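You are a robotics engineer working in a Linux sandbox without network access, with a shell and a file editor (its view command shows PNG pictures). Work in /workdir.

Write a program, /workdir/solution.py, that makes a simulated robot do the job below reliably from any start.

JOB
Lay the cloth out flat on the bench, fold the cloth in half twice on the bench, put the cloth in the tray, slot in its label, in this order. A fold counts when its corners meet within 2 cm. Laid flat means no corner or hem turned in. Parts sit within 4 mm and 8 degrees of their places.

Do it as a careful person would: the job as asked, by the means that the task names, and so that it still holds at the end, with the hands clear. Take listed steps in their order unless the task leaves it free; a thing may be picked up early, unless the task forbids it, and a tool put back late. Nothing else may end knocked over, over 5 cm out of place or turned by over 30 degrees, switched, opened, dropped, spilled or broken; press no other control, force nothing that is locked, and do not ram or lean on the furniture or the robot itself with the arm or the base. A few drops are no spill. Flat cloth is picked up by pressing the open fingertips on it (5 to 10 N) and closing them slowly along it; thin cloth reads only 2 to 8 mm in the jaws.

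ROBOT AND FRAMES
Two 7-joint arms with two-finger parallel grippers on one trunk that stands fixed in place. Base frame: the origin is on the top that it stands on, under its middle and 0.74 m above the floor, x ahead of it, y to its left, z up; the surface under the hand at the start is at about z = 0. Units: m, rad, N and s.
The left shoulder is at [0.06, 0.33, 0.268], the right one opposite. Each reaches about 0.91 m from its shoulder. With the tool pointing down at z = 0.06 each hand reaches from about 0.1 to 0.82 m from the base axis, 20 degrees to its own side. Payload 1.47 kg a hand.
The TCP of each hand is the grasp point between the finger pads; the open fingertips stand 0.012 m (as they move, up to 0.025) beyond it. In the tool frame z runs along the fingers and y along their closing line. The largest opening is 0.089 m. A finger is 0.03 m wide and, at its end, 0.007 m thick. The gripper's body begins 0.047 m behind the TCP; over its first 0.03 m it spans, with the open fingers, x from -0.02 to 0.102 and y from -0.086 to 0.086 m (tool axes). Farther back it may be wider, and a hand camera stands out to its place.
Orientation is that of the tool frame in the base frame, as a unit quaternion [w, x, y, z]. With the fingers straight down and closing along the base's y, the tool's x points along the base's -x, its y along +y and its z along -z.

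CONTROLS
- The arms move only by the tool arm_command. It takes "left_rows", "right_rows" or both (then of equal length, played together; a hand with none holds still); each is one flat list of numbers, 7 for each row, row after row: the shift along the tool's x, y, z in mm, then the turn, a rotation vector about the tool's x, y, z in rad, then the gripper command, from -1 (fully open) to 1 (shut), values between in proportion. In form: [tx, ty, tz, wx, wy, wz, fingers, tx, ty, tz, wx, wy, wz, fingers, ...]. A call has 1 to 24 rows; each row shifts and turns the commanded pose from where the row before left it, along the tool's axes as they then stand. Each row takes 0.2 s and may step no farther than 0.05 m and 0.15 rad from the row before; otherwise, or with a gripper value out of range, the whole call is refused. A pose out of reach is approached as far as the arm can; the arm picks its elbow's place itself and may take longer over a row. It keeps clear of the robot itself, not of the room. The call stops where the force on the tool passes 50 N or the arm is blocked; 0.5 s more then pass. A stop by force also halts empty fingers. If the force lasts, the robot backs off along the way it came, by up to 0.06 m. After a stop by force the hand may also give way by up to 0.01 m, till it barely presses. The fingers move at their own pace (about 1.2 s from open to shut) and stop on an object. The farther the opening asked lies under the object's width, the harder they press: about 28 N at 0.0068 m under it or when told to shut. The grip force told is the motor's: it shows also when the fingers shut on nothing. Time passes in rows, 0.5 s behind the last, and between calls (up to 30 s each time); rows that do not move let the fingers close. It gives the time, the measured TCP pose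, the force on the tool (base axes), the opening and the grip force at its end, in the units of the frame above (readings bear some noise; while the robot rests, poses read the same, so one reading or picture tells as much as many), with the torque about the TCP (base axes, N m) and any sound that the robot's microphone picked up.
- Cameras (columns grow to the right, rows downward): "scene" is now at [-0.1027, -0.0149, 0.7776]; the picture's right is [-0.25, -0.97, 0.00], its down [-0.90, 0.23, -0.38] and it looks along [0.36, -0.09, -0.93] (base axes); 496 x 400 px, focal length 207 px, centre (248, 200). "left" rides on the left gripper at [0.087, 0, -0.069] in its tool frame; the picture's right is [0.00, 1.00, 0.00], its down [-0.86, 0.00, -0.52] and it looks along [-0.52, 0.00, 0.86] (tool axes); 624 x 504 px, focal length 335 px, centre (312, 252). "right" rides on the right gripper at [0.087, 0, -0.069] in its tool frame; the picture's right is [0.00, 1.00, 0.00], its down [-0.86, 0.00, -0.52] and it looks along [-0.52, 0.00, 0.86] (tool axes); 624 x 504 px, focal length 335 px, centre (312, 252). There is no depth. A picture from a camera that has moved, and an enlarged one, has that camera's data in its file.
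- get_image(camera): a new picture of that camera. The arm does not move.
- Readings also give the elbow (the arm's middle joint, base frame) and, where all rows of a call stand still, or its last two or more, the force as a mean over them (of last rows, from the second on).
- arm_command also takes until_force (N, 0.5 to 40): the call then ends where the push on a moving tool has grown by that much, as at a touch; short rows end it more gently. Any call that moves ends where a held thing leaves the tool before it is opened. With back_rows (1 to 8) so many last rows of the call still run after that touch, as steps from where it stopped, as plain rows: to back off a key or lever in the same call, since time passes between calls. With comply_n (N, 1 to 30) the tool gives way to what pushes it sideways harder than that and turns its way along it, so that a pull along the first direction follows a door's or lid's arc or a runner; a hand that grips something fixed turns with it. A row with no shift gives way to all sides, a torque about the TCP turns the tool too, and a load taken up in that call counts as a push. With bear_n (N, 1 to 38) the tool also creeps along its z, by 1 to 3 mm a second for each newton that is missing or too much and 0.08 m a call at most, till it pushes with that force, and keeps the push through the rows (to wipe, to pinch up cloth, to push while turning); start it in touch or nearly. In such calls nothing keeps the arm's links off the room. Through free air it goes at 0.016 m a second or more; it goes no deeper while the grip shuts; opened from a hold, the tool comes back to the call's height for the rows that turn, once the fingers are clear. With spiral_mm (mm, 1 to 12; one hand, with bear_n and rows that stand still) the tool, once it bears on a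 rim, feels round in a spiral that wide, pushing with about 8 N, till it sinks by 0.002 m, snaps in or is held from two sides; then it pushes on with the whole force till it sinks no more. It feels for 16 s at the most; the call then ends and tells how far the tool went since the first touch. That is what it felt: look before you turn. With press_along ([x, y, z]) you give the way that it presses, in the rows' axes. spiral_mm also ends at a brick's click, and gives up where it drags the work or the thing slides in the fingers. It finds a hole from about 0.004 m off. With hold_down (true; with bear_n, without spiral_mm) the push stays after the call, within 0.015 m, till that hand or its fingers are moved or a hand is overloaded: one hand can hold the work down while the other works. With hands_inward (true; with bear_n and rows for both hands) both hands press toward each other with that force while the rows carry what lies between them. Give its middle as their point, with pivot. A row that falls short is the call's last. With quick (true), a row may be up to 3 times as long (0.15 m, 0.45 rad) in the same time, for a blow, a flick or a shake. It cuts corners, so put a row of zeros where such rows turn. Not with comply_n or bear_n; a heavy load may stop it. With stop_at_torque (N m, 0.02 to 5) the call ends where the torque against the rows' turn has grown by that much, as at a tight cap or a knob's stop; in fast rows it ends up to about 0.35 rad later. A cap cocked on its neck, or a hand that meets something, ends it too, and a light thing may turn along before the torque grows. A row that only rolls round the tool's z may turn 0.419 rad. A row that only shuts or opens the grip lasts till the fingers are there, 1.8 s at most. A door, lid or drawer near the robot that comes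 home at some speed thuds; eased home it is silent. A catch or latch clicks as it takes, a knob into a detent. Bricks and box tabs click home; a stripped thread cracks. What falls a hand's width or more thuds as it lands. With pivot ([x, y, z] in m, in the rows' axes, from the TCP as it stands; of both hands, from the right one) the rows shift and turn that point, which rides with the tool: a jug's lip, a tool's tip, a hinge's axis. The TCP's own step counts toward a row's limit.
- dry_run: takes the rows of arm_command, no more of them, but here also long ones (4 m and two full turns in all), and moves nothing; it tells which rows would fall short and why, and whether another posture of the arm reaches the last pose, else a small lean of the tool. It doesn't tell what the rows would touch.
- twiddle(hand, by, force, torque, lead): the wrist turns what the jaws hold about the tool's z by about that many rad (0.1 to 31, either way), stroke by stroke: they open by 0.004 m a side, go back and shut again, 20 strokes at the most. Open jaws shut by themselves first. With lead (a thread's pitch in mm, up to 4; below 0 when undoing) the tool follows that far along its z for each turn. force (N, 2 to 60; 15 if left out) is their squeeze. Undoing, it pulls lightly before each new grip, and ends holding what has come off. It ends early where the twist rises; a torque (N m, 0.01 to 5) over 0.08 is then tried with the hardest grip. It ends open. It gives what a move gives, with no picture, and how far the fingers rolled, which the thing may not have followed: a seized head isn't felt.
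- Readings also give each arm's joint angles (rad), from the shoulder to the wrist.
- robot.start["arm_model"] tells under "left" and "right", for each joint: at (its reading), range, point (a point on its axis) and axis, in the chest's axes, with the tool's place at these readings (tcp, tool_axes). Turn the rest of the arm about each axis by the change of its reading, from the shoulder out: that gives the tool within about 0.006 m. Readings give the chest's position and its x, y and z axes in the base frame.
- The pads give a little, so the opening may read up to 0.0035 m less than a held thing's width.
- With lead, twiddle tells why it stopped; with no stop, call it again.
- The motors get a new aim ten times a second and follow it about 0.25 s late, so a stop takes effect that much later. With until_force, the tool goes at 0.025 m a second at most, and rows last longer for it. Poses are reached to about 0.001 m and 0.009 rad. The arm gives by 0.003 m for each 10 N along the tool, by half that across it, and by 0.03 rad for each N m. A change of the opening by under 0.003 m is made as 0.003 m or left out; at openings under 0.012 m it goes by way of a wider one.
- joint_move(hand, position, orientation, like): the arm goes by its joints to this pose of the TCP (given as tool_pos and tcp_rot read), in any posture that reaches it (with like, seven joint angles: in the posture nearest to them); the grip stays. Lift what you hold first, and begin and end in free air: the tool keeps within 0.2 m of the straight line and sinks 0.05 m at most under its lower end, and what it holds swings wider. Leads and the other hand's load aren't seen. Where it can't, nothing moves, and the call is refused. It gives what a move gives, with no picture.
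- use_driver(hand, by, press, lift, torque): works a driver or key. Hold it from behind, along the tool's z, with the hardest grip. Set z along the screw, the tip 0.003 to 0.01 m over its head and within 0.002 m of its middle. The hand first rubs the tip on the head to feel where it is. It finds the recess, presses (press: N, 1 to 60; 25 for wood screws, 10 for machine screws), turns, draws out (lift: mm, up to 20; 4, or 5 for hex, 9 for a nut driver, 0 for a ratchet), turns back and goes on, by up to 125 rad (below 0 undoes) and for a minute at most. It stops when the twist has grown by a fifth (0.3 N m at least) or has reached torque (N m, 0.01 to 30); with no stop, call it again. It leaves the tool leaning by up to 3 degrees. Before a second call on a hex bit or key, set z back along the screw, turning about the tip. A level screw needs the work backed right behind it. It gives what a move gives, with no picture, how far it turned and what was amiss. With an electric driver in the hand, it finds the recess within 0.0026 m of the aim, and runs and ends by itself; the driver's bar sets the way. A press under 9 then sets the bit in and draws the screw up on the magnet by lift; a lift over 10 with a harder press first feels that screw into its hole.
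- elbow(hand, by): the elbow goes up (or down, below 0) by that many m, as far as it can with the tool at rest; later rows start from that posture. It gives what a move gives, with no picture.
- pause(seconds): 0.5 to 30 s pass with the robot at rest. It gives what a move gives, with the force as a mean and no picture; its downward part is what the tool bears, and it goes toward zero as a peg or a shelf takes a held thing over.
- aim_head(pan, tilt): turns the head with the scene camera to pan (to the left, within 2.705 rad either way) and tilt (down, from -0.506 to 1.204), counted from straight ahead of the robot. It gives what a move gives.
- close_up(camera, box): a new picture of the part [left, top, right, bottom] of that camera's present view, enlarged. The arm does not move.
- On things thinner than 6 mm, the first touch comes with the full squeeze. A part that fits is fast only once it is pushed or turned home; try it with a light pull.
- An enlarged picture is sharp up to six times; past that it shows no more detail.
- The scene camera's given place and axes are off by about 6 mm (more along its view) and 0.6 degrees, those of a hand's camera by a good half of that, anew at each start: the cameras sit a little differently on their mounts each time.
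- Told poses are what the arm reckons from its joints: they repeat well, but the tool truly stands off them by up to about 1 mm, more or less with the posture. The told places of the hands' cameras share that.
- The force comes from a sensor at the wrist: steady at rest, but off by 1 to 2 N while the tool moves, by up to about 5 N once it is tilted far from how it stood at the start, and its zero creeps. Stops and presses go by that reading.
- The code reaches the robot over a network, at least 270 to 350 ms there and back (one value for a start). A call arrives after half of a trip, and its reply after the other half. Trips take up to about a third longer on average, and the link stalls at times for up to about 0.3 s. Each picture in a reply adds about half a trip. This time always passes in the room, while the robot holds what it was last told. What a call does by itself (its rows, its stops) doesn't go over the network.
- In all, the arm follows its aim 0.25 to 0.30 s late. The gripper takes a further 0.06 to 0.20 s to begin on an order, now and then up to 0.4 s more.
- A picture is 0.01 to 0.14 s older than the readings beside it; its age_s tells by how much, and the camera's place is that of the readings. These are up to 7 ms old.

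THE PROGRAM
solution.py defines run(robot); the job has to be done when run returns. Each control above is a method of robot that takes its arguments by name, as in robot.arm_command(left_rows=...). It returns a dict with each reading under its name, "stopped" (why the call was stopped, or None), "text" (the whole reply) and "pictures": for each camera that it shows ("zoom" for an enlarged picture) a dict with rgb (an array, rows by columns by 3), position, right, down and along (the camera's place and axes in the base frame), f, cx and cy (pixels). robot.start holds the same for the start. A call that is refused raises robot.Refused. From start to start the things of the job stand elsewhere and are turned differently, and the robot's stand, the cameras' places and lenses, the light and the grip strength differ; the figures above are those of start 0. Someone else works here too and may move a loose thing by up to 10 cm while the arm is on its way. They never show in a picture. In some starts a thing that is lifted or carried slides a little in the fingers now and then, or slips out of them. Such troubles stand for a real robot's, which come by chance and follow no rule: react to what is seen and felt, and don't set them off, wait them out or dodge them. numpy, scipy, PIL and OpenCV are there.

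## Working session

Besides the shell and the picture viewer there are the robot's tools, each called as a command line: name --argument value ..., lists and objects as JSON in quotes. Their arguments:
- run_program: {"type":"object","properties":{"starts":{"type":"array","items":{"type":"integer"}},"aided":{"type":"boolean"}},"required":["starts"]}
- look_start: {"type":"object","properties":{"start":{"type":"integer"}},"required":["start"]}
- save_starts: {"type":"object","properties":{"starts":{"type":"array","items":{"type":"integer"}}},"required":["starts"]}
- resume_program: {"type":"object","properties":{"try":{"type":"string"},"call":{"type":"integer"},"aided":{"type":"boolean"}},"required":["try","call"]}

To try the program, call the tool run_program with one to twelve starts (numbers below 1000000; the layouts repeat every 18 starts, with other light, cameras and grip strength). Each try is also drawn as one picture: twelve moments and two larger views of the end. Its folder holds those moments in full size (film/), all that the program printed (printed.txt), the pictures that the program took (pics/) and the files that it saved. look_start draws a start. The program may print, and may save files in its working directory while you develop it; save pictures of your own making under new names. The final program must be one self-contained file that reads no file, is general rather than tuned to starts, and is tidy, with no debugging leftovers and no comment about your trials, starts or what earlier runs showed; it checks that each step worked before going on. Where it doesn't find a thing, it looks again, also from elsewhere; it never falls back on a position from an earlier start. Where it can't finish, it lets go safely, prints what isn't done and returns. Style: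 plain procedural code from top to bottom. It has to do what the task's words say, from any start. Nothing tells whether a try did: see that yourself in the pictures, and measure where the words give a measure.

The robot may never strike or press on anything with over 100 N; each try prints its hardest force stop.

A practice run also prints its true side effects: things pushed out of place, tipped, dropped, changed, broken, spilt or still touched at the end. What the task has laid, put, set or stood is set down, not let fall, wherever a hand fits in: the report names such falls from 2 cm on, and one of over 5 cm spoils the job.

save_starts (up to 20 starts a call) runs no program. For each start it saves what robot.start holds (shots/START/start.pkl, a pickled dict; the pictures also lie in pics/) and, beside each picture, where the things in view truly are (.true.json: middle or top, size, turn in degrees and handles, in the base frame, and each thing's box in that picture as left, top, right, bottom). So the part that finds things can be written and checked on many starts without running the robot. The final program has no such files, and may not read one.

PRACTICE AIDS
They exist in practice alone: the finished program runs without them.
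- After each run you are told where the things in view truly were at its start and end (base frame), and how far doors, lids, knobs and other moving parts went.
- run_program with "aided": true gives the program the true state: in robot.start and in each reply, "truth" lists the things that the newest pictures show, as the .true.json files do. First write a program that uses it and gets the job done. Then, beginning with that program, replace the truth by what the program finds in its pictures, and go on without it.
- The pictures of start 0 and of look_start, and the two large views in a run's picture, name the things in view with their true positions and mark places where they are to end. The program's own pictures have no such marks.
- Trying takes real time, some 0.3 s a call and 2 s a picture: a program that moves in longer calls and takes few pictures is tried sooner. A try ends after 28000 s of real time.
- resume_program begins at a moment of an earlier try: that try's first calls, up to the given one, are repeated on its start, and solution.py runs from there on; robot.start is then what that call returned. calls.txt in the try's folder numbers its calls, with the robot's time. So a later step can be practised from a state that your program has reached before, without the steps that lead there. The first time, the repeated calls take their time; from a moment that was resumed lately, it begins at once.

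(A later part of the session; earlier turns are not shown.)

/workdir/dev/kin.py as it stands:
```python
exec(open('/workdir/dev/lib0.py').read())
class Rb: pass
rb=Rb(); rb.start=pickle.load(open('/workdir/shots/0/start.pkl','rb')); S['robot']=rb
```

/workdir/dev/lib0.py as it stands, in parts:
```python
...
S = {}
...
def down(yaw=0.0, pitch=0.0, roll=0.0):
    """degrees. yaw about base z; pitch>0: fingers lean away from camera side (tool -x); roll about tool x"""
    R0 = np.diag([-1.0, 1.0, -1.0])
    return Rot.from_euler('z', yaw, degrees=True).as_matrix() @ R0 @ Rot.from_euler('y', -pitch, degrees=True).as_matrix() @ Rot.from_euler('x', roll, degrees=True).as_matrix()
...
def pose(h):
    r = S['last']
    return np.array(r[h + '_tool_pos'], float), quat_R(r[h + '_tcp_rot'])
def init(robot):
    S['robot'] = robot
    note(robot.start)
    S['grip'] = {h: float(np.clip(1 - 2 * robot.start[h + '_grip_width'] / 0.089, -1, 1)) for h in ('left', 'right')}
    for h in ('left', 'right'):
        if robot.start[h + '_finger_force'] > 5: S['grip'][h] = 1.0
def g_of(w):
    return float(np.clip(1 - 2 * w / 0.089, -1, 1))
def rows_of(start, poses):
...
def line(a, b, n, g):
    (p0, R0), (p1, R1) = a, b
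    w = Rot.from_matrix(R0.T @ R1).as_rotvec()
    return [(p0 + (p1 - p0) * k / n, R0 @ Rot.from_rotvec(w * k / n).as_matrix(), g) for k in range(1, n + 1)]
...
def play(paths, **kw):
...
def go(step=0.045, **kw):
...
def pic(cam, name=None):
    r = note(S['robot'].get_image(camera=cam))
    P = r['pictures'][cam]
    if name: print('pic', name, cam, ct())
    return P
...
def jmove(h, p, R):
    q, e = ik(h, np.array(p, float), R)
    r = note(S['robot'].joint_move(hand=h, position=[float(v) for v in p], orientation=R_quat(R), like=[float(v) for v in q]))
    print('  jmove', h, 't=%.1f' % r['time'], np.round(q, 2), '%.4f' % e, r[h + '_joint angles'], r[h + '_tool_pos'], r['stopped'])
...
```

```bash
cd /workdir/dev; cat lib0.py; ls; ls ../runs
```

```text
import numpy as np, cv2, json, pickle, time
from scipy.spatial.transform import Rotation as Rot, Slerp
from PIL import Image

S = {}

def quat_R(q):
    return Rot.from_quat([q[1], q[2], q[3], q[0]]).as_matrix()
def R_quat(R):
    x, y, z, w = Rot.from_matrix(R).as_quat()
    return [float(w), float(x), float(y), float(z)]
def down(yaw=0.0, pitch=0.0, roll=0.0):
    """degrees. yaw about base z; pitch>0: fingers lean away from camera side (tool -x); roll about tool x"""
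    R0 = np.diag([-1.0, 1.0, -1.0])
    return Rot.from_euler('z', yaw, degrees=True).as_matrix() @ R0 @ Rot.from_euler('y', -pitch, degrees=True).as_matrix() @ Rot.from_euler('x', roll, degrees=True).as_matrix()
def note(r):
    S.setdefault('last', {}).update(r)
    if 'truth' in r and r['truth']: S['truth'] = r['truth']
    return r
def pose(h):
    r = S['last']
    return np.array(r[h + '_tool_pos'], float), quat_R(r[h + '_tcp_rot'])
def init(robot):
    S['robot'] = robot
    note(robot.start)
    S['grip'] = {h: float(np.clip(1 - 2 * robot.start[h + '_grip_width'] / 0.089, -1, 1)) for h in ('left', 'right')}
    for h in ('left', 'right'):
        if robot.start[h + '_finger_force'] > 5: S['grip'][h] = 1.0
def g_of(w):
    return float(np.clip(1 - 2 * w / 0.089, -1, 1))
def rows_of(start, poses):
    p0, R0 = start
    out = []
    for p, R, g in poses:
        d = R0.T @ (p - p0) * 1000
        w = Rot.from_matrix(R0.T @ R).as_rotvec()
        out.append([float(v) for v in (*d, *w, g)])
        p0, R0 = p, R
    return out
def line(a, b, n, g):
    (p0, R0), (p1, R1) = a, b
    w = Rot.from_matrix(R0.T @ R1).as_rotvec()
    return [(p0 + (p1 - p0) * k / n, R0 @ Rot.from_rotvec(w * k / n).as_matrix(), g) for k in range(1, n + 1)]
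def nsteps(a, b, step, turn=0.14):
    return max(1, int(np.ceil(max(np.linalg.norm(b[0] - a[0]) / step, Rot.from_matrix(a[1].T @ b[1]).magnitude() / turn))))
def play(paths, **kw):
    robot = S['robot']
    rows = {h: rows_of(pose(h), P) for h, P in paths.items()}
    n = len(next(iter(rows.values())))
    for i in range(0, n, 24):
        args = {h + '_rows': [v for r in R[i:i + 24] for v in r] for h, R in rows.items()}
        t0 = time.time()
        r = note(robot.arm_command(**args, **kw))
        if r['stopped']:
            print('stopped:', r['stopped'][:70])
            break
    for h, P in paths.items(): S['grip'][h] = P[-1][2]
    return r
def go(step=0.045, **kw):
    T = {}
    for h in ('left', 'right'):
        if h in kw:
            t = kw.pop(h)
            p, R = pose(h)
            T[h] = (p if t[0] is None else np.array(t[0], float), R if len(t) < 2 or t[1] is None else t[1], S['grip'][h] if len(t) < 3 else t[2])
    n = max(nsteps(pose(h), T[h][:2], step) for h in T)
    r = play({h: line(pose(h), T[h][:2], n, T[h][2]) for h in T}, **kw)
    for h in T:
        p, R = pose(h)
        print('  go', h, 't=%.1f' % r['time'], np.round(T[h][0], 4), 'err mm', np.round((p - T[h][0]) * 1000, 1), 'rot %.3f' % Rot.from_matrix(R.T @ T[h][1]).magnitude(), 'F', r[h + '_wrist_force'], 'w', r[h + '_grip_width'], r[h+'_finger_force'])
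    return r
def cloth_truth():
    t = S.get('truth')
    if t is None: return None
    th = t['things'] if isinstance(t, dict) else t
    for x in th:
        if x['name'] == 'cloth': return x
def pic(cam, name=None):
    r = note(S['robot'].get_image(camera=cam))
    P = r['pictures'][cam]
    if name: print('pic', name, cam, ct())
    return P
def proj(P, X):
    d = np.asarray(X, float) - P['position']
    z = d @ P['along']
    return np.stack([P['cx'] + P['f'] * (d @ P['right']) / z, P['cy'] + P['f'] * (d @ P['down']) / z], -1)
def zoom_at(cam, P, X, w):
    u, v = proj(P, X)
    h = w * 504 / 624
    u = np.clip(u, w / 2 + 1, 623 - w / 2); v = np.clip(v, h / 2 + 1, 503 - h / 2)
    r = note(S['robot'].close_up(camera=cam, box=[int(u - w / 2), int(v - h / 2), int(u + w / 2), int(v + h / 2)]))
    return r['pictures']['zoom']

def ct():
    c = cloth_truth()
    if c is None: return None
    C = np.array(c['own_corners'])
    return 'open %.2f top %.3f C %s sides %s' % (c['lies_open'], c['top_z'], (C * 1000).round().astype(int).tolist(), (np.linalg.norm(C - np.roll(C, -1, 0), axis=1) * 1000).round().tolist()) + ' ' + str({k: v for k, v in c.items() if k not in ('name', 'centre', 'corners', 'top_z', 'own_corners', 'lies_open', 'box')})
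def corners():
    return np.array(cloth_truth()['own_corners'])
def st(tag, hs=('left', 'right')):
    r = S['last']
    for h in hs:
        print('  ', tag, h, 't=%.1f' % r['time'], r[h + '_tool_pos'], 'F', r[h + '_wrist_force'], 'w', r[h + '_grip_width'], r[h + '_finger_force'])
def look_R(eye, target, up=(0, 0, 1)):
    """tool pose whose camera sits at eye and looks at target, fingers at the picture's bottom"""
    a = np.array(target, float) - eye; a /= np.linalg.norm(a)
    r = np.cross(a, up); r /= np.linalg.norm(r)
    d = np.cross(a, r)
    C = np.array([[0, 1, 0], [-0.855, 0, -0.518], [-0.518, 0, 0.855]]).T
    R = Rot.from_matrix(np.stack([r, d, a], 1) @ C.T).as_matrix()
    return np.array(eye) - R @ [0.087, 0, -0.069], R
def pinch(hs, w0, force=7, n=10):
    r = play({h: [(pose(h)[0] - [0, 0, 0.002 * k], pose(h)[1], g_of(w0)) for k in range(1, 13)] for h in hs}, until_force=3)
    st('touch', hs)
    gs = [g_of(w0)] * 3 + list(np.linspace(g_of(w0), 1, n)) + [1] * 4
    r = play({h: [(*pose(h), g) for g in gs] for h in hs}, bear_n=force)
    st('shut', hs)
    return r
def fk(h, q):
    m = S['robot'].start['arm_model'][h]
    R, t = np.eye(3), np.zeros(3)
    for a, c, d in zip(m['axis'], m['point'], np.array(q) - m['at']):
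        Q = Rot.from_rotvec(np.array(a) / np.linalg.norm(a) * d).as_matrix()
        t = t + R @ (np.array(c) - Q @ c)
        R = R @ Q
    return R @ m['tcp'] + t + S['robot'].start['chest position'], R @ np.array(m['tool_axes']).T
def ik(h, p, R):
    from scipy.optimize import least_squares
    sh = np.array(S['robot'].start['arm_model'][h]['point'][0])
    az = np.arctan2(p[1] - sh[1], p[0] - sh[0])
    sg = S['robot'].start['arm_model'][h]['axis'][0][2]
    rel = (np.arctan2(R[1, 0], R[0, 0]) - az + np.pi) % (2 * np.pi) - np.pi
    q0 = np.array([sg * az, 0.2, 0, 1.8, 0, 1.0, -sg * rel])
    def f(q):
        P, Q = fk(h, q)
        return np.r_[(P - p) * 10, Rot.from_matrix(Q.T @ R).as_rotvec(), 0.05 * q[2]]
    s = least_squares(f, q0)
    return s.x, np.abs(s.fun[:6]).max()
def jmove(h, p, R):
    q, e = ik(h, np.array(p, float), R)
    r = note(S['robot'].joint_move(hand=h, position=[float(v) for v in p], orientation=R_quat(R), like=[float(v) for v in q]))
    print('  jmove', h, 't=%.1f' % r['time'], np.round(q, 2), '%.4f' % e, r[h + '_joint angles'], r[h + '_tool_pos'], r['stopped'])
def touch(hs, w0, depth=0.024):
    r = play({h: [(pose(h)[0] - [0, 0, depth * k / 8], pose(h)[1], g_of(w0)) for k in range(1, 9)] for h in hs}, until_force=3)
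    st('touch', hs)
def slide(moves, force=4, step=0.012):
    n = max(int(np.ceil(np.linalg.norm(d) / step)) for d in moves.values())
    r = play({h: [(*pose(h), S['grip'][h])] * 3 + line(pose(h), (pose(h)[0] + [d[0], d[1], 0], pose(h)[1]), n, S['grip'][h]) for h, d in moves.items()}, bear_n=force)
    st('slid', list(moves))
def unit(v):
    v = np.array(v, float); return v / np.linalg.norm(v)
def xy(p, z):
    return np.array([p[0], p[1], z], float)
def yaw_of(v):
    return np.degrees(np.arctan2(v[1], v[0]))
def ortho(P, x0, x1, y0, y1, z=0.002, res=0.001):
    X, Y = np.meshgrid(np.arange(x1, x0, -res), np.arange(y1, y0, -res), indexing='ij')
    uv = proj(P, np.stack([X, Y, np.full_like(X, z)], -1)).astype(np.float32)
    return cv2.remap(np.asarray(P['rgb'], np.uint8), uv[..., 0], uv[..., 1], cv2.INTER_LINEAR)
def arc(a, b, n, height, g=1):
    (p0, R0), (p1, R1) = a, b
    w = Rot.from_matrix(R0.T @ R1).as_rotvec()
    out = []
    for k in range(1, n + 1):
        th = np.pi * k / n
        s = (1 - np.cos(th)) / 2
        s = 0.5 * s + 0.5 * k / n
        out.append((p0 + (p1 - p0) * s + [0, 0, height * np.sin(th)], R0 @ Rot.from_rotvec(w * s).as_matrix(), g))
    return out
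def path(pts, R, g, step):
    out = []
    for a, b in zip(pts[:-1], pts[1:]):
        a, b = np.array(a, float), np.array(b, float)
        out += line((a, R), (b, R), max(1, int(np.ceil(np.linalg.norm(b - a) / step))), g)
    return out
def shut(hs, w0, force=7, n=8):
    gs = [g_of(w0)] * 3 + list(np.linspace(g_of(w0), 1, n)) + [1] * 4
    play({h: [(*pose(h), g) for g in gs] for h in hs}, bear_n=force); st('shut', hs)
def rel(hs, offs, step=0.015, g=None):
    pts = [np.zeros(3)] + [np.array(o, float) for o in offs]
    play({h: [(p + pose(h)[0], R, gg) for p, R, gg in path(pts, pose(h)[1], S['grip'][h] if g is None else g, step)] for h in hs}); st('rel', hs)
def szoom(X, w=110):
    P = S.get('scene') or S['robot'].start['pictures'].get('scene')
    if P is None: P = S['scene'] = pic('scene')
    u, v = proj(P, X)
    note(S['robot'].close_up(camera='scene', box=[int(u - w / 2), int(v - w * 0.4), int(u + w / 2), int(v + w * 0.4)]))
    print(ct())
def carry(hs, keys, half, step=0.02, yaw0=0.0, tilt=None):
    """keys: (x, y, z, yaw deg) of the middle between the hands"""
    def at(k, h):
        a = np.radians(k[3]); v = np.array([-np.sin(a), np.cos(a), 0])
        return np.array(k[:3], float) + v * half * (1 if h == 'left' else -1), down(k[3] + (yaw0[h] if isinstance(yaw0, dict) else yaw0), 0 if tilt is None else tilt[h])
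    P = {h: [] for h in hs}; cur = {h: pose(h) for h in hs}
    for k in keys:
        n = max(nsteps(cur[h], at(k, h), step) for h in hs)
        for h in hs:
            P[h] += line(cur[h], at(k, h), n, S['grip'][h]); cur[h] = at(k, h)
    play(P); st('carry', hs)
def shut2(W, force=7):
    play({h: [(*pose(h), g_of(w)) for w in W[h]] for h in W}, bear_n=force); st('shut', list(W))
e1.py
e10.py
e11.py
e12.py
e13.py
e14.py
e2.py
e3.py
e4.py
e5.py
e6.py
e7.py
e8.py
e9.py
kin.py
lib0.py
mont.py
show.sh
util.py
002_start0
003_start0
004_start0
005_start0
006_start0
007_start0
008_start0
009_start0
010_start0
011_start0
012_start0
013_start0
014_start0
015_start0
016_start0
017_start0
```

```bash
cd /workdir/dev; cat e10.py; echo ------; cat e14.py; echo -----; cat show.sh; cat util.py; cat mont.py; cat ../shots/0/pics/*scene.true.json | head -150
```

```text
def run(robot):
    init(robot)
    t0=time.time()
    C=corners()[:,:2]
    w0=0.03
    def inset(k,j,o,a,b):
        return C[k]+a*unit(C[j]-C[k])+b*unit(C[o]-C[k])
    A={'left':inset(1,2,0,0.022,0.018),'right':inset(0,3,1,0.022,0.018)}
    R={h:down(yaw_of(C[1]-C[0])) for h in A}
    hs=list(A)
    go(**{h:(xy(A[h],0.12),R[h],g_of(w0)) for h in A})
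    go(**{h:(xy(A[h],0.035),R[h],g_of(w0)) for h in A})
    for h in A: touch([h],w0)
    shut(hs,w0)
    half=np.linalg.norm(A['left']-A['right'])/2-0.001
    m=(A['left']+A['right'])/2
    a=18; u=np.array([np.cos(np.radians(a)),np.sin(np.radians(a))]); o=np.array([0.46,-0.305])
    carry(hs,[(*m,0.06,yaw_of(C[1]-C[0])-90),(*o,0.31,a)],half,0.025,90)
    pic('left','a'); szoom([0.45,-0.32,0.1],150)
    carry(hs,[(*(o-u*0.02),0.28,a),(*(o-u*0.17),0.15,a)],half,0.015,90)
    pic('left','a'); pic('right'); szoom([0.45,-0.32,0.1],150)
    C=corners()[:,:2]
    b=(C[2]+C[3])/2; a=yaw_of(C[2]-C[3])-90; u=np.array([np.cos(np.radians(a)),np.sin(np.radians(a))])
    carry(hs,[(*(b-u*0.09),0.11,a),(*(b-u*0.04),0.07,a),(*(b-u*0.015),0.045,a),(*(b-u*0.015),0.033,a)],half,0.012,90)
    pic('left','a'); pic('right')
    play({h:[(*pose(h),g_of(0.03))]*3 for h in A})
    rel(hs,[[0,0,0.06]])
    pic('left','a'); pic('right')
    go(left=([0.4,0.0,0.2],None),right=([0.42,-0.42,0.30],down(90,-10),-1))
    pic('right','e')
    print(time.time()-t0)
------
def run(robot):
    init(robot)
    go(left=([0.48,-0.1,0.15],down(200),g_of(0.05)),right=([0.48,-0.42,0.15],down(90),g_of(0.05)))
    go(left=([0.48,-0.15,0.12],down(270,20)))
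    for tl,tr in ((20,20),(15,15),(10,10),(20,0),(10,0),(0,0)):
        go(left=([0.48,-0.19,0.12],down(270,-tl*-1)),right=([0.48,-0.41,0.12],down(90,tr)))
        for c,txt in (((0.48,-0.29),'a'),):
            P={'left':line(pose('left'),(np.array([c[0],c[1]+0.04,0.12]),pose('left')[1]),12,S['grip']['left']),'right':line(pose('right'),(np.array([c[0],c[1]-0.04,0.12]),pose('right')[1]),12,S['grip']['right'])}
            r=robot.dry_run(**{h+'_rows':[v for x in rows_of(pose(h),P[h]) for v in x] for h in P})
            print(tl,tr,r['text'][:600])
            r=play(P)
            print('   sep',np.linalg.norm(pose('left')[0]-pose('right')[0]).round(4), r['left_joint angles'], r['right_joint angles'], pose('left')[1][:,2].round(2), r['text'][:200] if not r['text'].startswith('time') else '')
        if tl==20 and tr==20: pic('scene')
-----
#!/bin/bash
# montage of the last run's pictures (skipping the start ones)
D=${D:-$(ls -d /workdir/runs/* | tail -1)}
python3 /workdir/dev/mont.py m ${1:-3} ${2:-0.8} $(ls $D/pics/*.png | grep -v /000_ | grep "${3:-png}")
exec(open('/workdir/dev/kin.py').read())
np.set_printoptions(precision=3,suppress=True,linewidth=200)
def load(f):
    P=json.load(open(f.replace('.png','.json')))
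    for k in ('position','right','down','along'): P[k]=np.array(P[k],float)
    P['rgb']=np.array(Image.open(f).convert('RGB'))
    return P
import sys,glob,os
from PIL import Image, ImageDraw
out=sys.argv[1]; cols=int(sys.argv[2]); sc=float(sys.argv[3]); files=sys.argv[4:]
ims=[Image.open(f).convert('RGB') for f in files]
w=int(max(i.width for i in ims)*sc); h=int(max(i.height for i in ims)*sc)
W=Image.new('RGB',(w*cols,h*((len(ims)+cols-1)//cols)))
for k,(i,f) in enumerate(zip(ims,files)):
    i=i.resize((int(i.width*sc),int(i.height*sc)),Image.LANCZOS)
    d=ImageDraw.Draw(i); t='/'.join(f.split('/')[-3:]).replace('/pics/',' ').replace('.png','')
    d.rectangle([0,0,6*len(t)+4,12],fill=(0,0,0)); d.text((2,0),t,fill=(0,255,255))
    W.paste(i,((k%cols)*w,(k//cols)*h))
W.save('/workdir/pics/'+out+'.png')
{"time_s": 0.0, "things": [{"name": "cloth", "centre": [0.198, -0.669, 0.006], "corners": [[0.356, -0.597, 0.005], [0.068, -0.557, 0.001], [0.05, -0.694, 0.001], [0.308, -0.799, 0.003]], "top_z": 0.03, "own_corners": [[0.308, -0.799, 0.003], [0.356, -0.597, 0.005], [0.068, -0.557, 0.001], [0.05, -0.694, 0.001]], "lies_open": 0.6, "box": [368, 182, 401, 202]}, {"name": "bench", "top": [0.225, -0.22, 0.0], "size": [1.28, 0.81], "yaw": 90.0}, {"name": "tray", "top": [0.38, 0.01, 0.014], "size": [0.208, 0.208], "yaw": 90.0}, {"name": "label card", "centre": [0.55, -0.03, 0.035], "size": [0.082, 0.053, 0.002], "yaw": 90.0, "tilt": 90, "foot_top_z": [0.009, 0.062], "box": [206, 124, 225, 134]}, {"name": "tray", "centre": [0.38, 0.01, 0.037], "size": [0.224, 0.225, 0.056], "yaw": 90.0, "tilt": 0, "foot_top_z": [0.009, 0.065], "box": [184, 137, 246, 196]}, {"name": "fabric project board", "centre": [0.42, 0.01, 0.012], "size": [0.245, 0.33, 0.023], "yaw": 90.0, "tilt": 0, "foot_top_z":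 [0.0, 0.023], "box": [181, 125, 250, 200]}]}
```

View /workdir/start0/pics/000_scene.png

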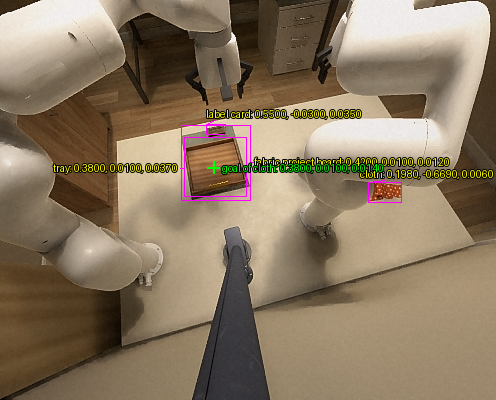

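```bash
cd /workdir; ls runs/013_start0 runs/013_start0/pics runs/013_start0/film; cat runs/013_start0/calls.txt | cut -c1-150; cat runs/013_start0/printed.txt | cut -c1-260; cat dev/e9.py; cat dev/e11.py; cat dev/e12.py; cat dev/e13.py
```

```text
runs/013_start0:
calls.txt
film
film.png
pics
printed.txt
solution.py

runs/013_start0/film:
00_0s.png
01_9s.png
02_17s.png
03_24s.png
04_32s.png
05_37s.png
06_47s.png
07_52s.png
08_57s.png
09_63s.png
10_68s.png
11_71s.png

runs/013_start0/pics:
014_right.json
014_right.png
024_left.json
024_left.png
025_scene.json
025_scene.png
026_zoom.json
026_zoom.png
028_left.json
028_left.png
030_right.json
030_right.png
031_zoom.json
031_zoom.png
034_left.json
034_left.png
035_right.json
035_right.png
039_left.json
039_left.png
040_right.json
040_right.png
042_right.json
042_right.png
1 4.4 s joint_move
2 8.9 s joint_move
3 10.8 s arm_command
4 13.0 s arm_command
5 16.9 s arm_command
6 19.6 s arm_command
7 23.9 s arm_command
8 25.5 s arm_command
9 27.8 s arm_command
10 28.1 s get_image
11 31.8 s arm_command
12 33.2 s arm_command
13 35.1 s arm_command
14 36.9 s arm_command
15 47.2 s arm_command
16 50.8 s arm_command
17 51.1 s get_image
18 51.6 s get_image
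19 52.1 s close_up
20 56.5 s arm_command
21 56.9 s get_image
22 57.4 s get_image
23 57.9 s close_up
24 62.5 s arm_command
25 62.9 s get_image
26 63.4 s get_image
27 66.0 s arm_command
28 67.7 s arm_command
29 68.0 s get_image
30 68.5 s get_image
31 70.5 s arm_command
32 70.9 s get_image
  go left t=31.8 [ 0.4936 -0.2083  0.12  ] err mm [ 0.  -0.2 -0.1] rot 0.003 F [-0.5, 0.1, 0.4] w 0.03 0.1
  go right t=31.8 [ 0.4875 -0.4514  0.12  ] err mm [ 0.8 -0.3  1.2] rot 0.004 F [0.0, 0.1, 0.2] w 0.0297 0.0
  go left t=33.2 [ 0.4936 -0.2083  0.035 ] err mm [0.4 0.4 0.5] rot 0.002 F [0.2, -0.1, -0.1] w 0.03 0.1
  go right t=33.2 [ 0.4875 -0.4514  0.035 ] err mm [-0.5 -0.2  0. ] rot 0.004 F [0.2, 0.1, 0.2] w 0.0297 0.1
stopped: stopped in row 5 (left hand): the force on the tool changed by as much
   touch left t=35.1 [0.4937, -0.2088, 0.0266] F [0.1, 0.1, 0.8] w 0.03 0.0
stopped: stopped in row 5 (right hand): the force on the tool changed by as muc
   touch right t=36.9 [0.4868, -0.4516, 0.0263] F [0.0, 0.1, 1.2] w 0.0297 0.0
   shut left t=47.2 [0.4944, -0.2106, 0.0261] F [-1.1, -0.1, 7.1] w 0.0023 6.5
   shut right t=47.2 [0.4892, -0.4524, 0.0256] F [-0.6, 0.2, 7.0] w 0.002 27.4
   carry left t=50.8 [0.4242, -0.19, 0.3054] F [-0.1, -0.5, 0.6] w 0.0023 6.8
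   carry right t=50.8 [0.4955, -0.4192, 0.3062] F [-0.1, 0.1, 0.0] w 0.002 27.6
pic a left open 0.13 top 0.292 C [[503, -437, 270], [421, -171, 268], [401, -171, 16], [495, -425, 29]] sides [278.0, 253.0, 271.0, 241.0] {}
open 0.13 top 0.292 C [[503, -437, 269], [421, -170, 268], [399, -174, 16], [495, -426, 29]] sides [279.0, 253.0, 270.0, 240.0] {}
   carry left t=56.5 [0.2613, -0.2418, 0.149] F [-0.2, -0.5, 0.1] w 0.0023 6.7
   carry right t=56.5 [0.3361, -0.4734, 0.1501] F [0.0, 0.0, 0.3] w 0.002 28.0
pic a left open 0.58 top 0.136 C [[344, -491, 113], [259, -222, 112], [410, -164, 2], [483, -439, 1]] sides [282.0, 196.0, 285.0, 186.0] {}
open 0.58 top 0.136 C [[344, -491, 113], [259, -222, 112], [410, -164, 2], [483, -439, 1]] sides [282.0, 196.0, 285.0, 186.0] {}
   carry left t=62.5 [0.4011, -0.1871, 0.0336] F [-0.5, 0.2, 0.4] w 0.0023 6.7
   carry right t=62.5 [0.4645, -0.4219, 0.035] F [0.3, -0.5, 4.1] w 0.002 28.2
pic a left open 0.47 top 0.020 C [[465, -441, 1], [405, -166, 2], [421, -160, 1], [479, -438, 1]] sides [281.0, 17.0, 284.0, 14.0] {}
   rel left t=67.7 [0.4012, -0.1876, 0.0933] F [-0.3, -0.1, -0.1] w 0.0304 0.1
   rel right t=67.7 [0.4625, -0.4213, 0.0932] F [-0.1, -0.1, 0.0] w 0.03 0.1
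pic a left open 0.48 top 0.025 C [[474, -441, 3], [419, -161, 2], [421, -160, 1], [480, -438, 1]] sides [285.0, 2.0, 284.0, 7.0] {}
  go left t=70.5 [0.4 0.  0.2] err mm [-0.1  0.4 -1.2] rot 0.007 F [-0.2, -0.2, 0.0] w 0.0304 0.0
  go right t=70.5 [ 0.42 -0.42  0.3 ] err mm [ 0.  -0.5 -0.1] rot 0.010 F [0.0, -0.1, 0.2] w 0.0884 0.2
pic e right open 0.48 top 0.025 C [[474, -441, 3], [419, -161, 2], [421, -160, 1], [480, -438, 1]] sides [285.0, 2.0, 284.0, 7.0] {}
69.46297669410706
def run(robot):
    init(robot)
    t0=time.time()
    C=corners()[:,:2]
    m=(C[1]+C[2])/2; e=unit(C[1]-C[2]); n=np.array([e[1],-e[0]])
    p=m+n*0.025
    jmove('left',[0.40,0.0,0.25],down(180))
    jmove('right',xy(p,0.12),down(150))
    go(right=(xy(p,0.04), down(150), 1))
    touch(['right'],0)
    slide({'right':np.array([0.44,-0.56])-p},step=0.02)
    slide({'right':np.array([0.46,-0.45])-pose('right')[0][:2]},step=0.02)
    slide({'right':np.array([0.365,-0.2])-pose('right')[0][:2]},step=0.02)
    go(right=(xy(pose('right')[0],0.10),None,-1))
    go(right=([0.50,-0.33,0.33], down(180)))
    pic('right','e')
    print(time.time()-t0)
    C=corners()[:,:2]
    w0=0.03
    D={'left':0.011,'right':0.02}
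    def inset(k,j,o,a,b):
        return C[k]+a*unit(C[j]-C[k])+b*unit(C[o]-C[k])
    A={'left':inset(1,2,0,D['left']-0.015,0.022),'right':inset(0,3,1,D['right']-0.015,0.022)}
    B={'left':inset(2,1,3,-0.012,0.022),'right':inset(3,0,2,-0.012,0.022)}
    R={h:down(90+yaw_of(C[1]-C[0])) for h in A}
    go(right=(xy(A['right'],0.12),R['right'],g_of(w0)))
    go(left=(xy(A['left'],0.12),R['left'],g_of(w0)))
    go(**{h:(xy(A[h],0.035),R[h],g_of(w0)) for h in A})
    for h in A: touch([h],w0)
    def z2():
        for h in A: note(robot.close_up(camera=h,box=[172,190,452,416]))
        print(ct())
    z2()
    hs=list(A)
    shut(hs,w0)
    z2()
    R={h:down(90+yaw_of(C[2]-C[3])) for h in A}
    P={h:arc(pose(h),(xy(B[h],0.034),R[h]),24,0.09) for h in A}
    play({h:P[h][:12] for h in A}); st('mid')
    z2()
    play({h:P[h][12:] for h in A}); st('end')
    z2()
    play({h:[(*pose(h),g_of(0.03))]*3 for h in A})
    z2()
    go(**{h:(xy(B[h],0.09),R[h]) for h in A},step=0.02)
    z2()
    print(time.time()-t0)
def run(robot):
    init(robot)
    t0=time.time()
    C=corners()[:,:2]
    w0=0.04
    L,Rr=(C[1]+C[2])/2,(C[0]+C[3])/2
    e=unit(L-Rr); u=np.array([e[1],-e[0]])
    p=L-u*0.065-e*0.03
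    R=down(yaw_of(e)+90)
    hs=['right']
    go(left=([0.5,0.02,0.14],down(260,20),-1))
    go(right=(xy(p,0.10),R,g_of(w0)))
    go(right=(xy(p,0.04),R,g_of(w0)))
    touch(hs,w0)
    shut(hs,w0)
    pic('right','a'); pic('left')
    go(right=(xy(p,0.08),None),step=0.015)
    pic('right','a'); pic('left')
    o=np.array([0.47,-0.30])
    go(right=(xy(o,0.32),down(180)),step=0.025)
    pic('left','a'); szoom([0.45,-0.32,0.1],150)
    rel(hs,[[0,-0.02,-0.03],[0,-0.18,-0.17]])
    pic('left','a'); pic('right')
    C=corners()[:,:2]
    b=(C[0]+C[3])/2-[0.0,0]
    top=corners()[[1,2],:2].mean(0)-pose('right')[0][:2]
    b[0]-=top[0]
    for dy,z in ((-0.09,0.11),(-0.04,0.07),(-0.018,0.048),(-0.018,0.037)):
        go(right=([b[0],b[1]+dy,z],None),step=0.012)
    pic('left','a'); pic('right')
    play({h:[(*pose(h),g_of(0.04))]*3 for h in hs})
    rel(hs,[[0,0,0.06]])
    pic('left','a'); pic('right')
    go(right=([0.52,-0.38,0.22],down(180),-1))
    pic('right','e')
    print(time.time()-t0)
def run(robot):
    init(robot)
    t0=time.time()
    C=corners()[:,:2]
    L,Rr=(C[1]+C[2])/2,(C[0]+C[3])/2
    e=unit(L-Rr); u=np.array([e[1],-e[0]])
    W={'left':[.04,.04,.033,.026,.019,.013,0,0,0],'right':[.06,.06,.05,.04,.03,.02,0,0,0]}
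    A={'left':L-u*0.065-e*0.03,'right':Rr-u*0.065+e*0.04}
    R=down(yaw_of(e)+90)
    hs=list(A)
    go(right=(xy(A['right'],0.10),R,g_of(W['right'][0])))
    go(left=(xy(A['left'],0.10),R,g_of(W['left'][0])))
    go(**{h:(xy(A[h],0.04),R) for h in hs})
    for h in hs: touch([h],W[h][0])
    shut2(W)
    pic('right','a'); pic('left')
    play({h:[(*pose(h),1)]*3 for h in hs}); st('wait')
    rel(hs,[[0,0,0.008]],step=0.004)
    rel(hs,[[0,0,0.06]])
    pic('right','a'); pic('left')
    print(time.time()-t0)
def run(robot):
    init(robot)
    t0=time.time()
    C=corners()[:,:2]
    L,Rr=(C[1]+C[2])/2,(C[0]+C[3])/2
    e=unit(L-Rr); u=np.array([e[1],-e[0]])
    W={'right':[.06,.06,.05,.04,.03,.02,0,0,0]}
    p=(L+Rr)/2-u*0.06
    R=down(yaw_of(e)+90)
    hs=['right']
    go(left=([0.5,-0.05,0.14],down(260,15),-1),right=(xy(p,0.10),R,g_of(W['right'][0])))
    go(right=(xy(p,0.04),R))
    for h in hs: touch([h],W[h][0])
    shut2(W)
    def z2():
        pic('right','a'); P=pic('left'); zoom_at('left',P,pose('right')[0]*[1,1,0.5],300)
    z2()
    rel(hs,[[0,0,0.008]],step=0.004)
    e3=xy(e,0); u3=xy(u,0); up=np.array([0,0,1.])
    rel(hs,[up*0.07+u3*0.02,up*0.16+u3*0.05+e3*0.05])
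    z2()
    rel(hs,[-up*0.015-e3*0.01,-up*0.06-e3*0.08,-up*0.145-e3*0.19])
    z2()
    play({h:[(*pose(h),g_of(0.03))]*3 for h in hs})
    rel(hs,[[0,0,0.06]])
    z2()
    go(right=([0.52,-0.38,0.22],down(180),-1))
    pic('right','e')
    print(time.time()-t0)
```

View /workdir/runs/013_start0/film.png

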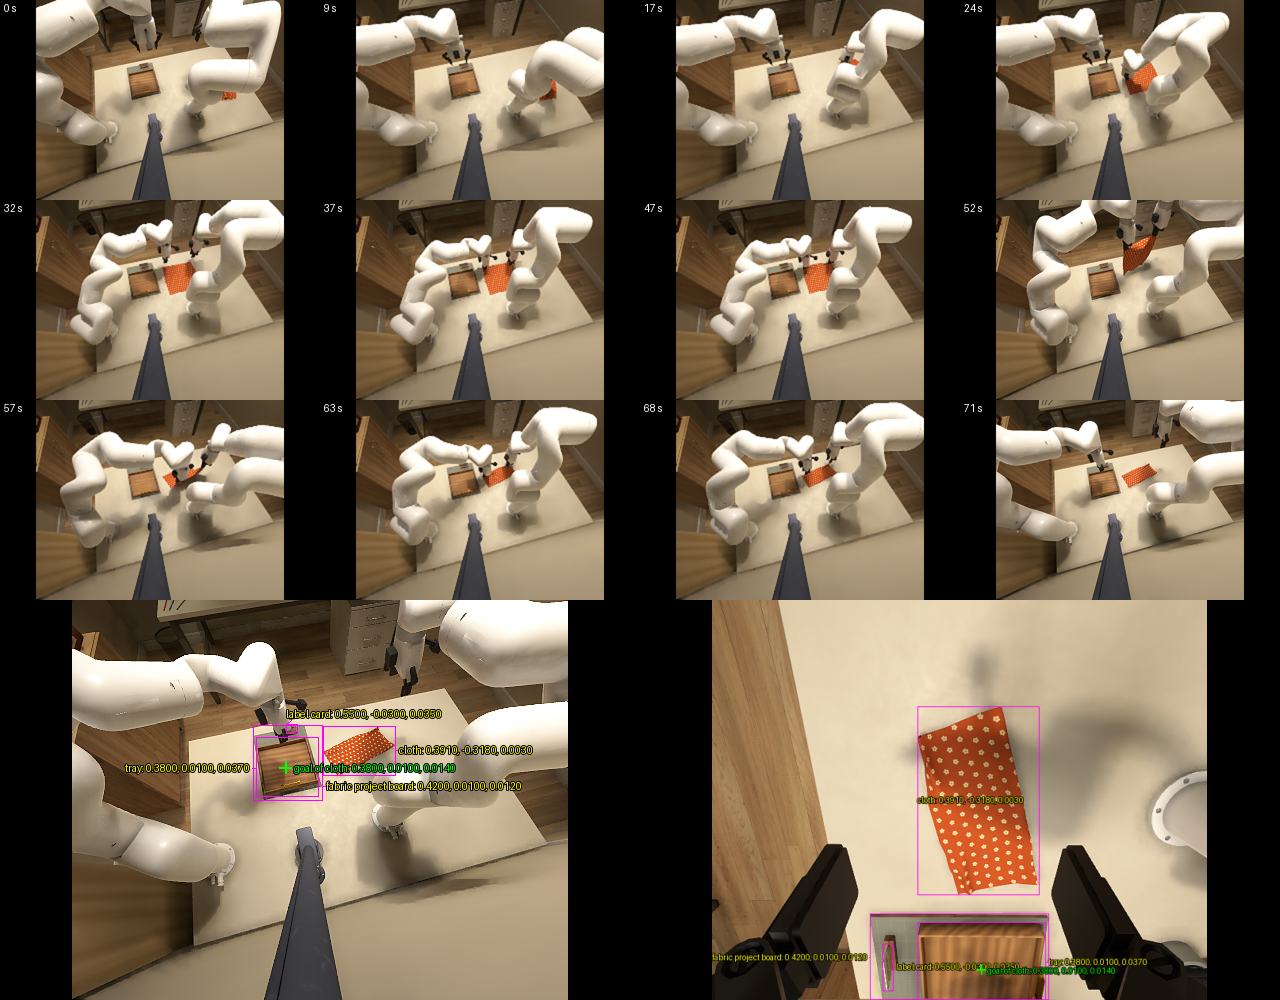

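```bash
cd /workdir; D=/workdir/runs/013_start0 dev/show.sh 3 0.8
```

```text
(no output)
```

View /workdir/pics/m.png

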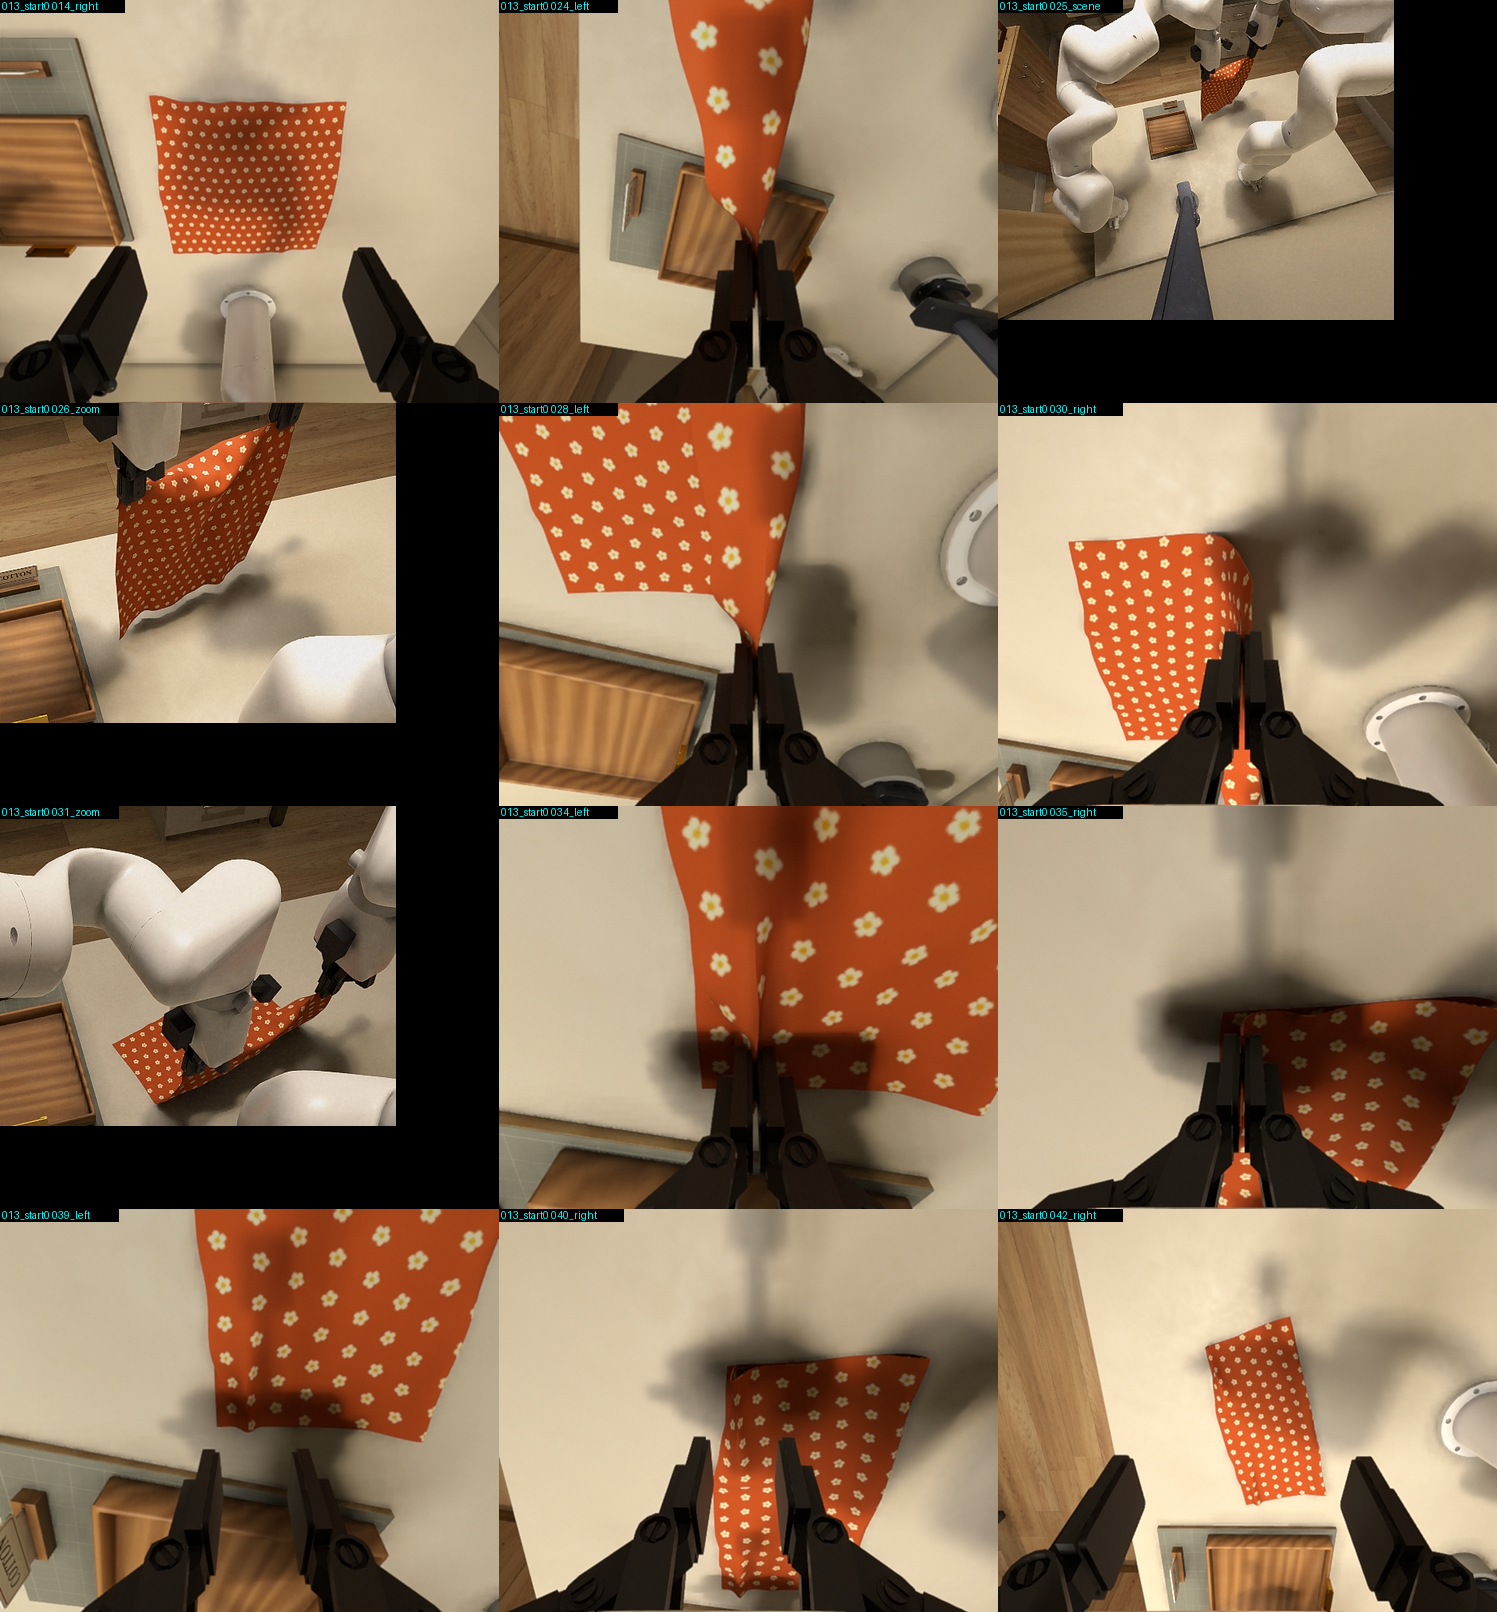

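```bash
cd /workdir/dev; cat > e14.py <<'E'
def run(robot):
    init(robot)
    jmove('right',[0.48,-0.44,0.15],down(90,10))
    jmove('left',[0.48,-0.15,0.15],down(270,10))
    go(left=([0.48,-0.15,0.12],None,g_of(0.05)),right=([0.48,-0.44,0.12],None,g_of(0.05)))
    for tl,tr in ((25,25),(20,20),(15,15),(10,10),(20,0),(0,0)):
        go(left=([0.48,-0.19,0.12],down(270,tl)),right=([0.48,-0.39,0.12],down(90,tr)))
        for c,txt in (((0.48,-0.29),'a'),):
            P={'left':line(pose('left'),(np.array([c[0],c[1]+0.03,0.12]),pose('left')[1]),12,S['grip']['left']),'right':line(pose('right'),(np.array([c[0],c[1]-0.03,0.12]),pose('right')[1]),12,S['grip']['right'])}
            r=robot.dry_run(**{h+'_rows':[v for x in rows_of(pose(h),P[h]) for v in x] for h in P})
            print(tl,tr,r['text'][:600])
            r=play(P)
            print('   sep',np.linalg.norm(pose('left')[0]-pose('right')[0]).round(4), r['left_joint angles'], r['right_joint angles'], pose('left')[1][:,2].round(2), r['left_wrist_force'], r['text'][:200] if not r['text'].startswith('time') else '')
        if tl==20 and tr==20: pic('scene')
E
cat lib0.py e14.py > ../solution.py
```

```text
(no output)
```

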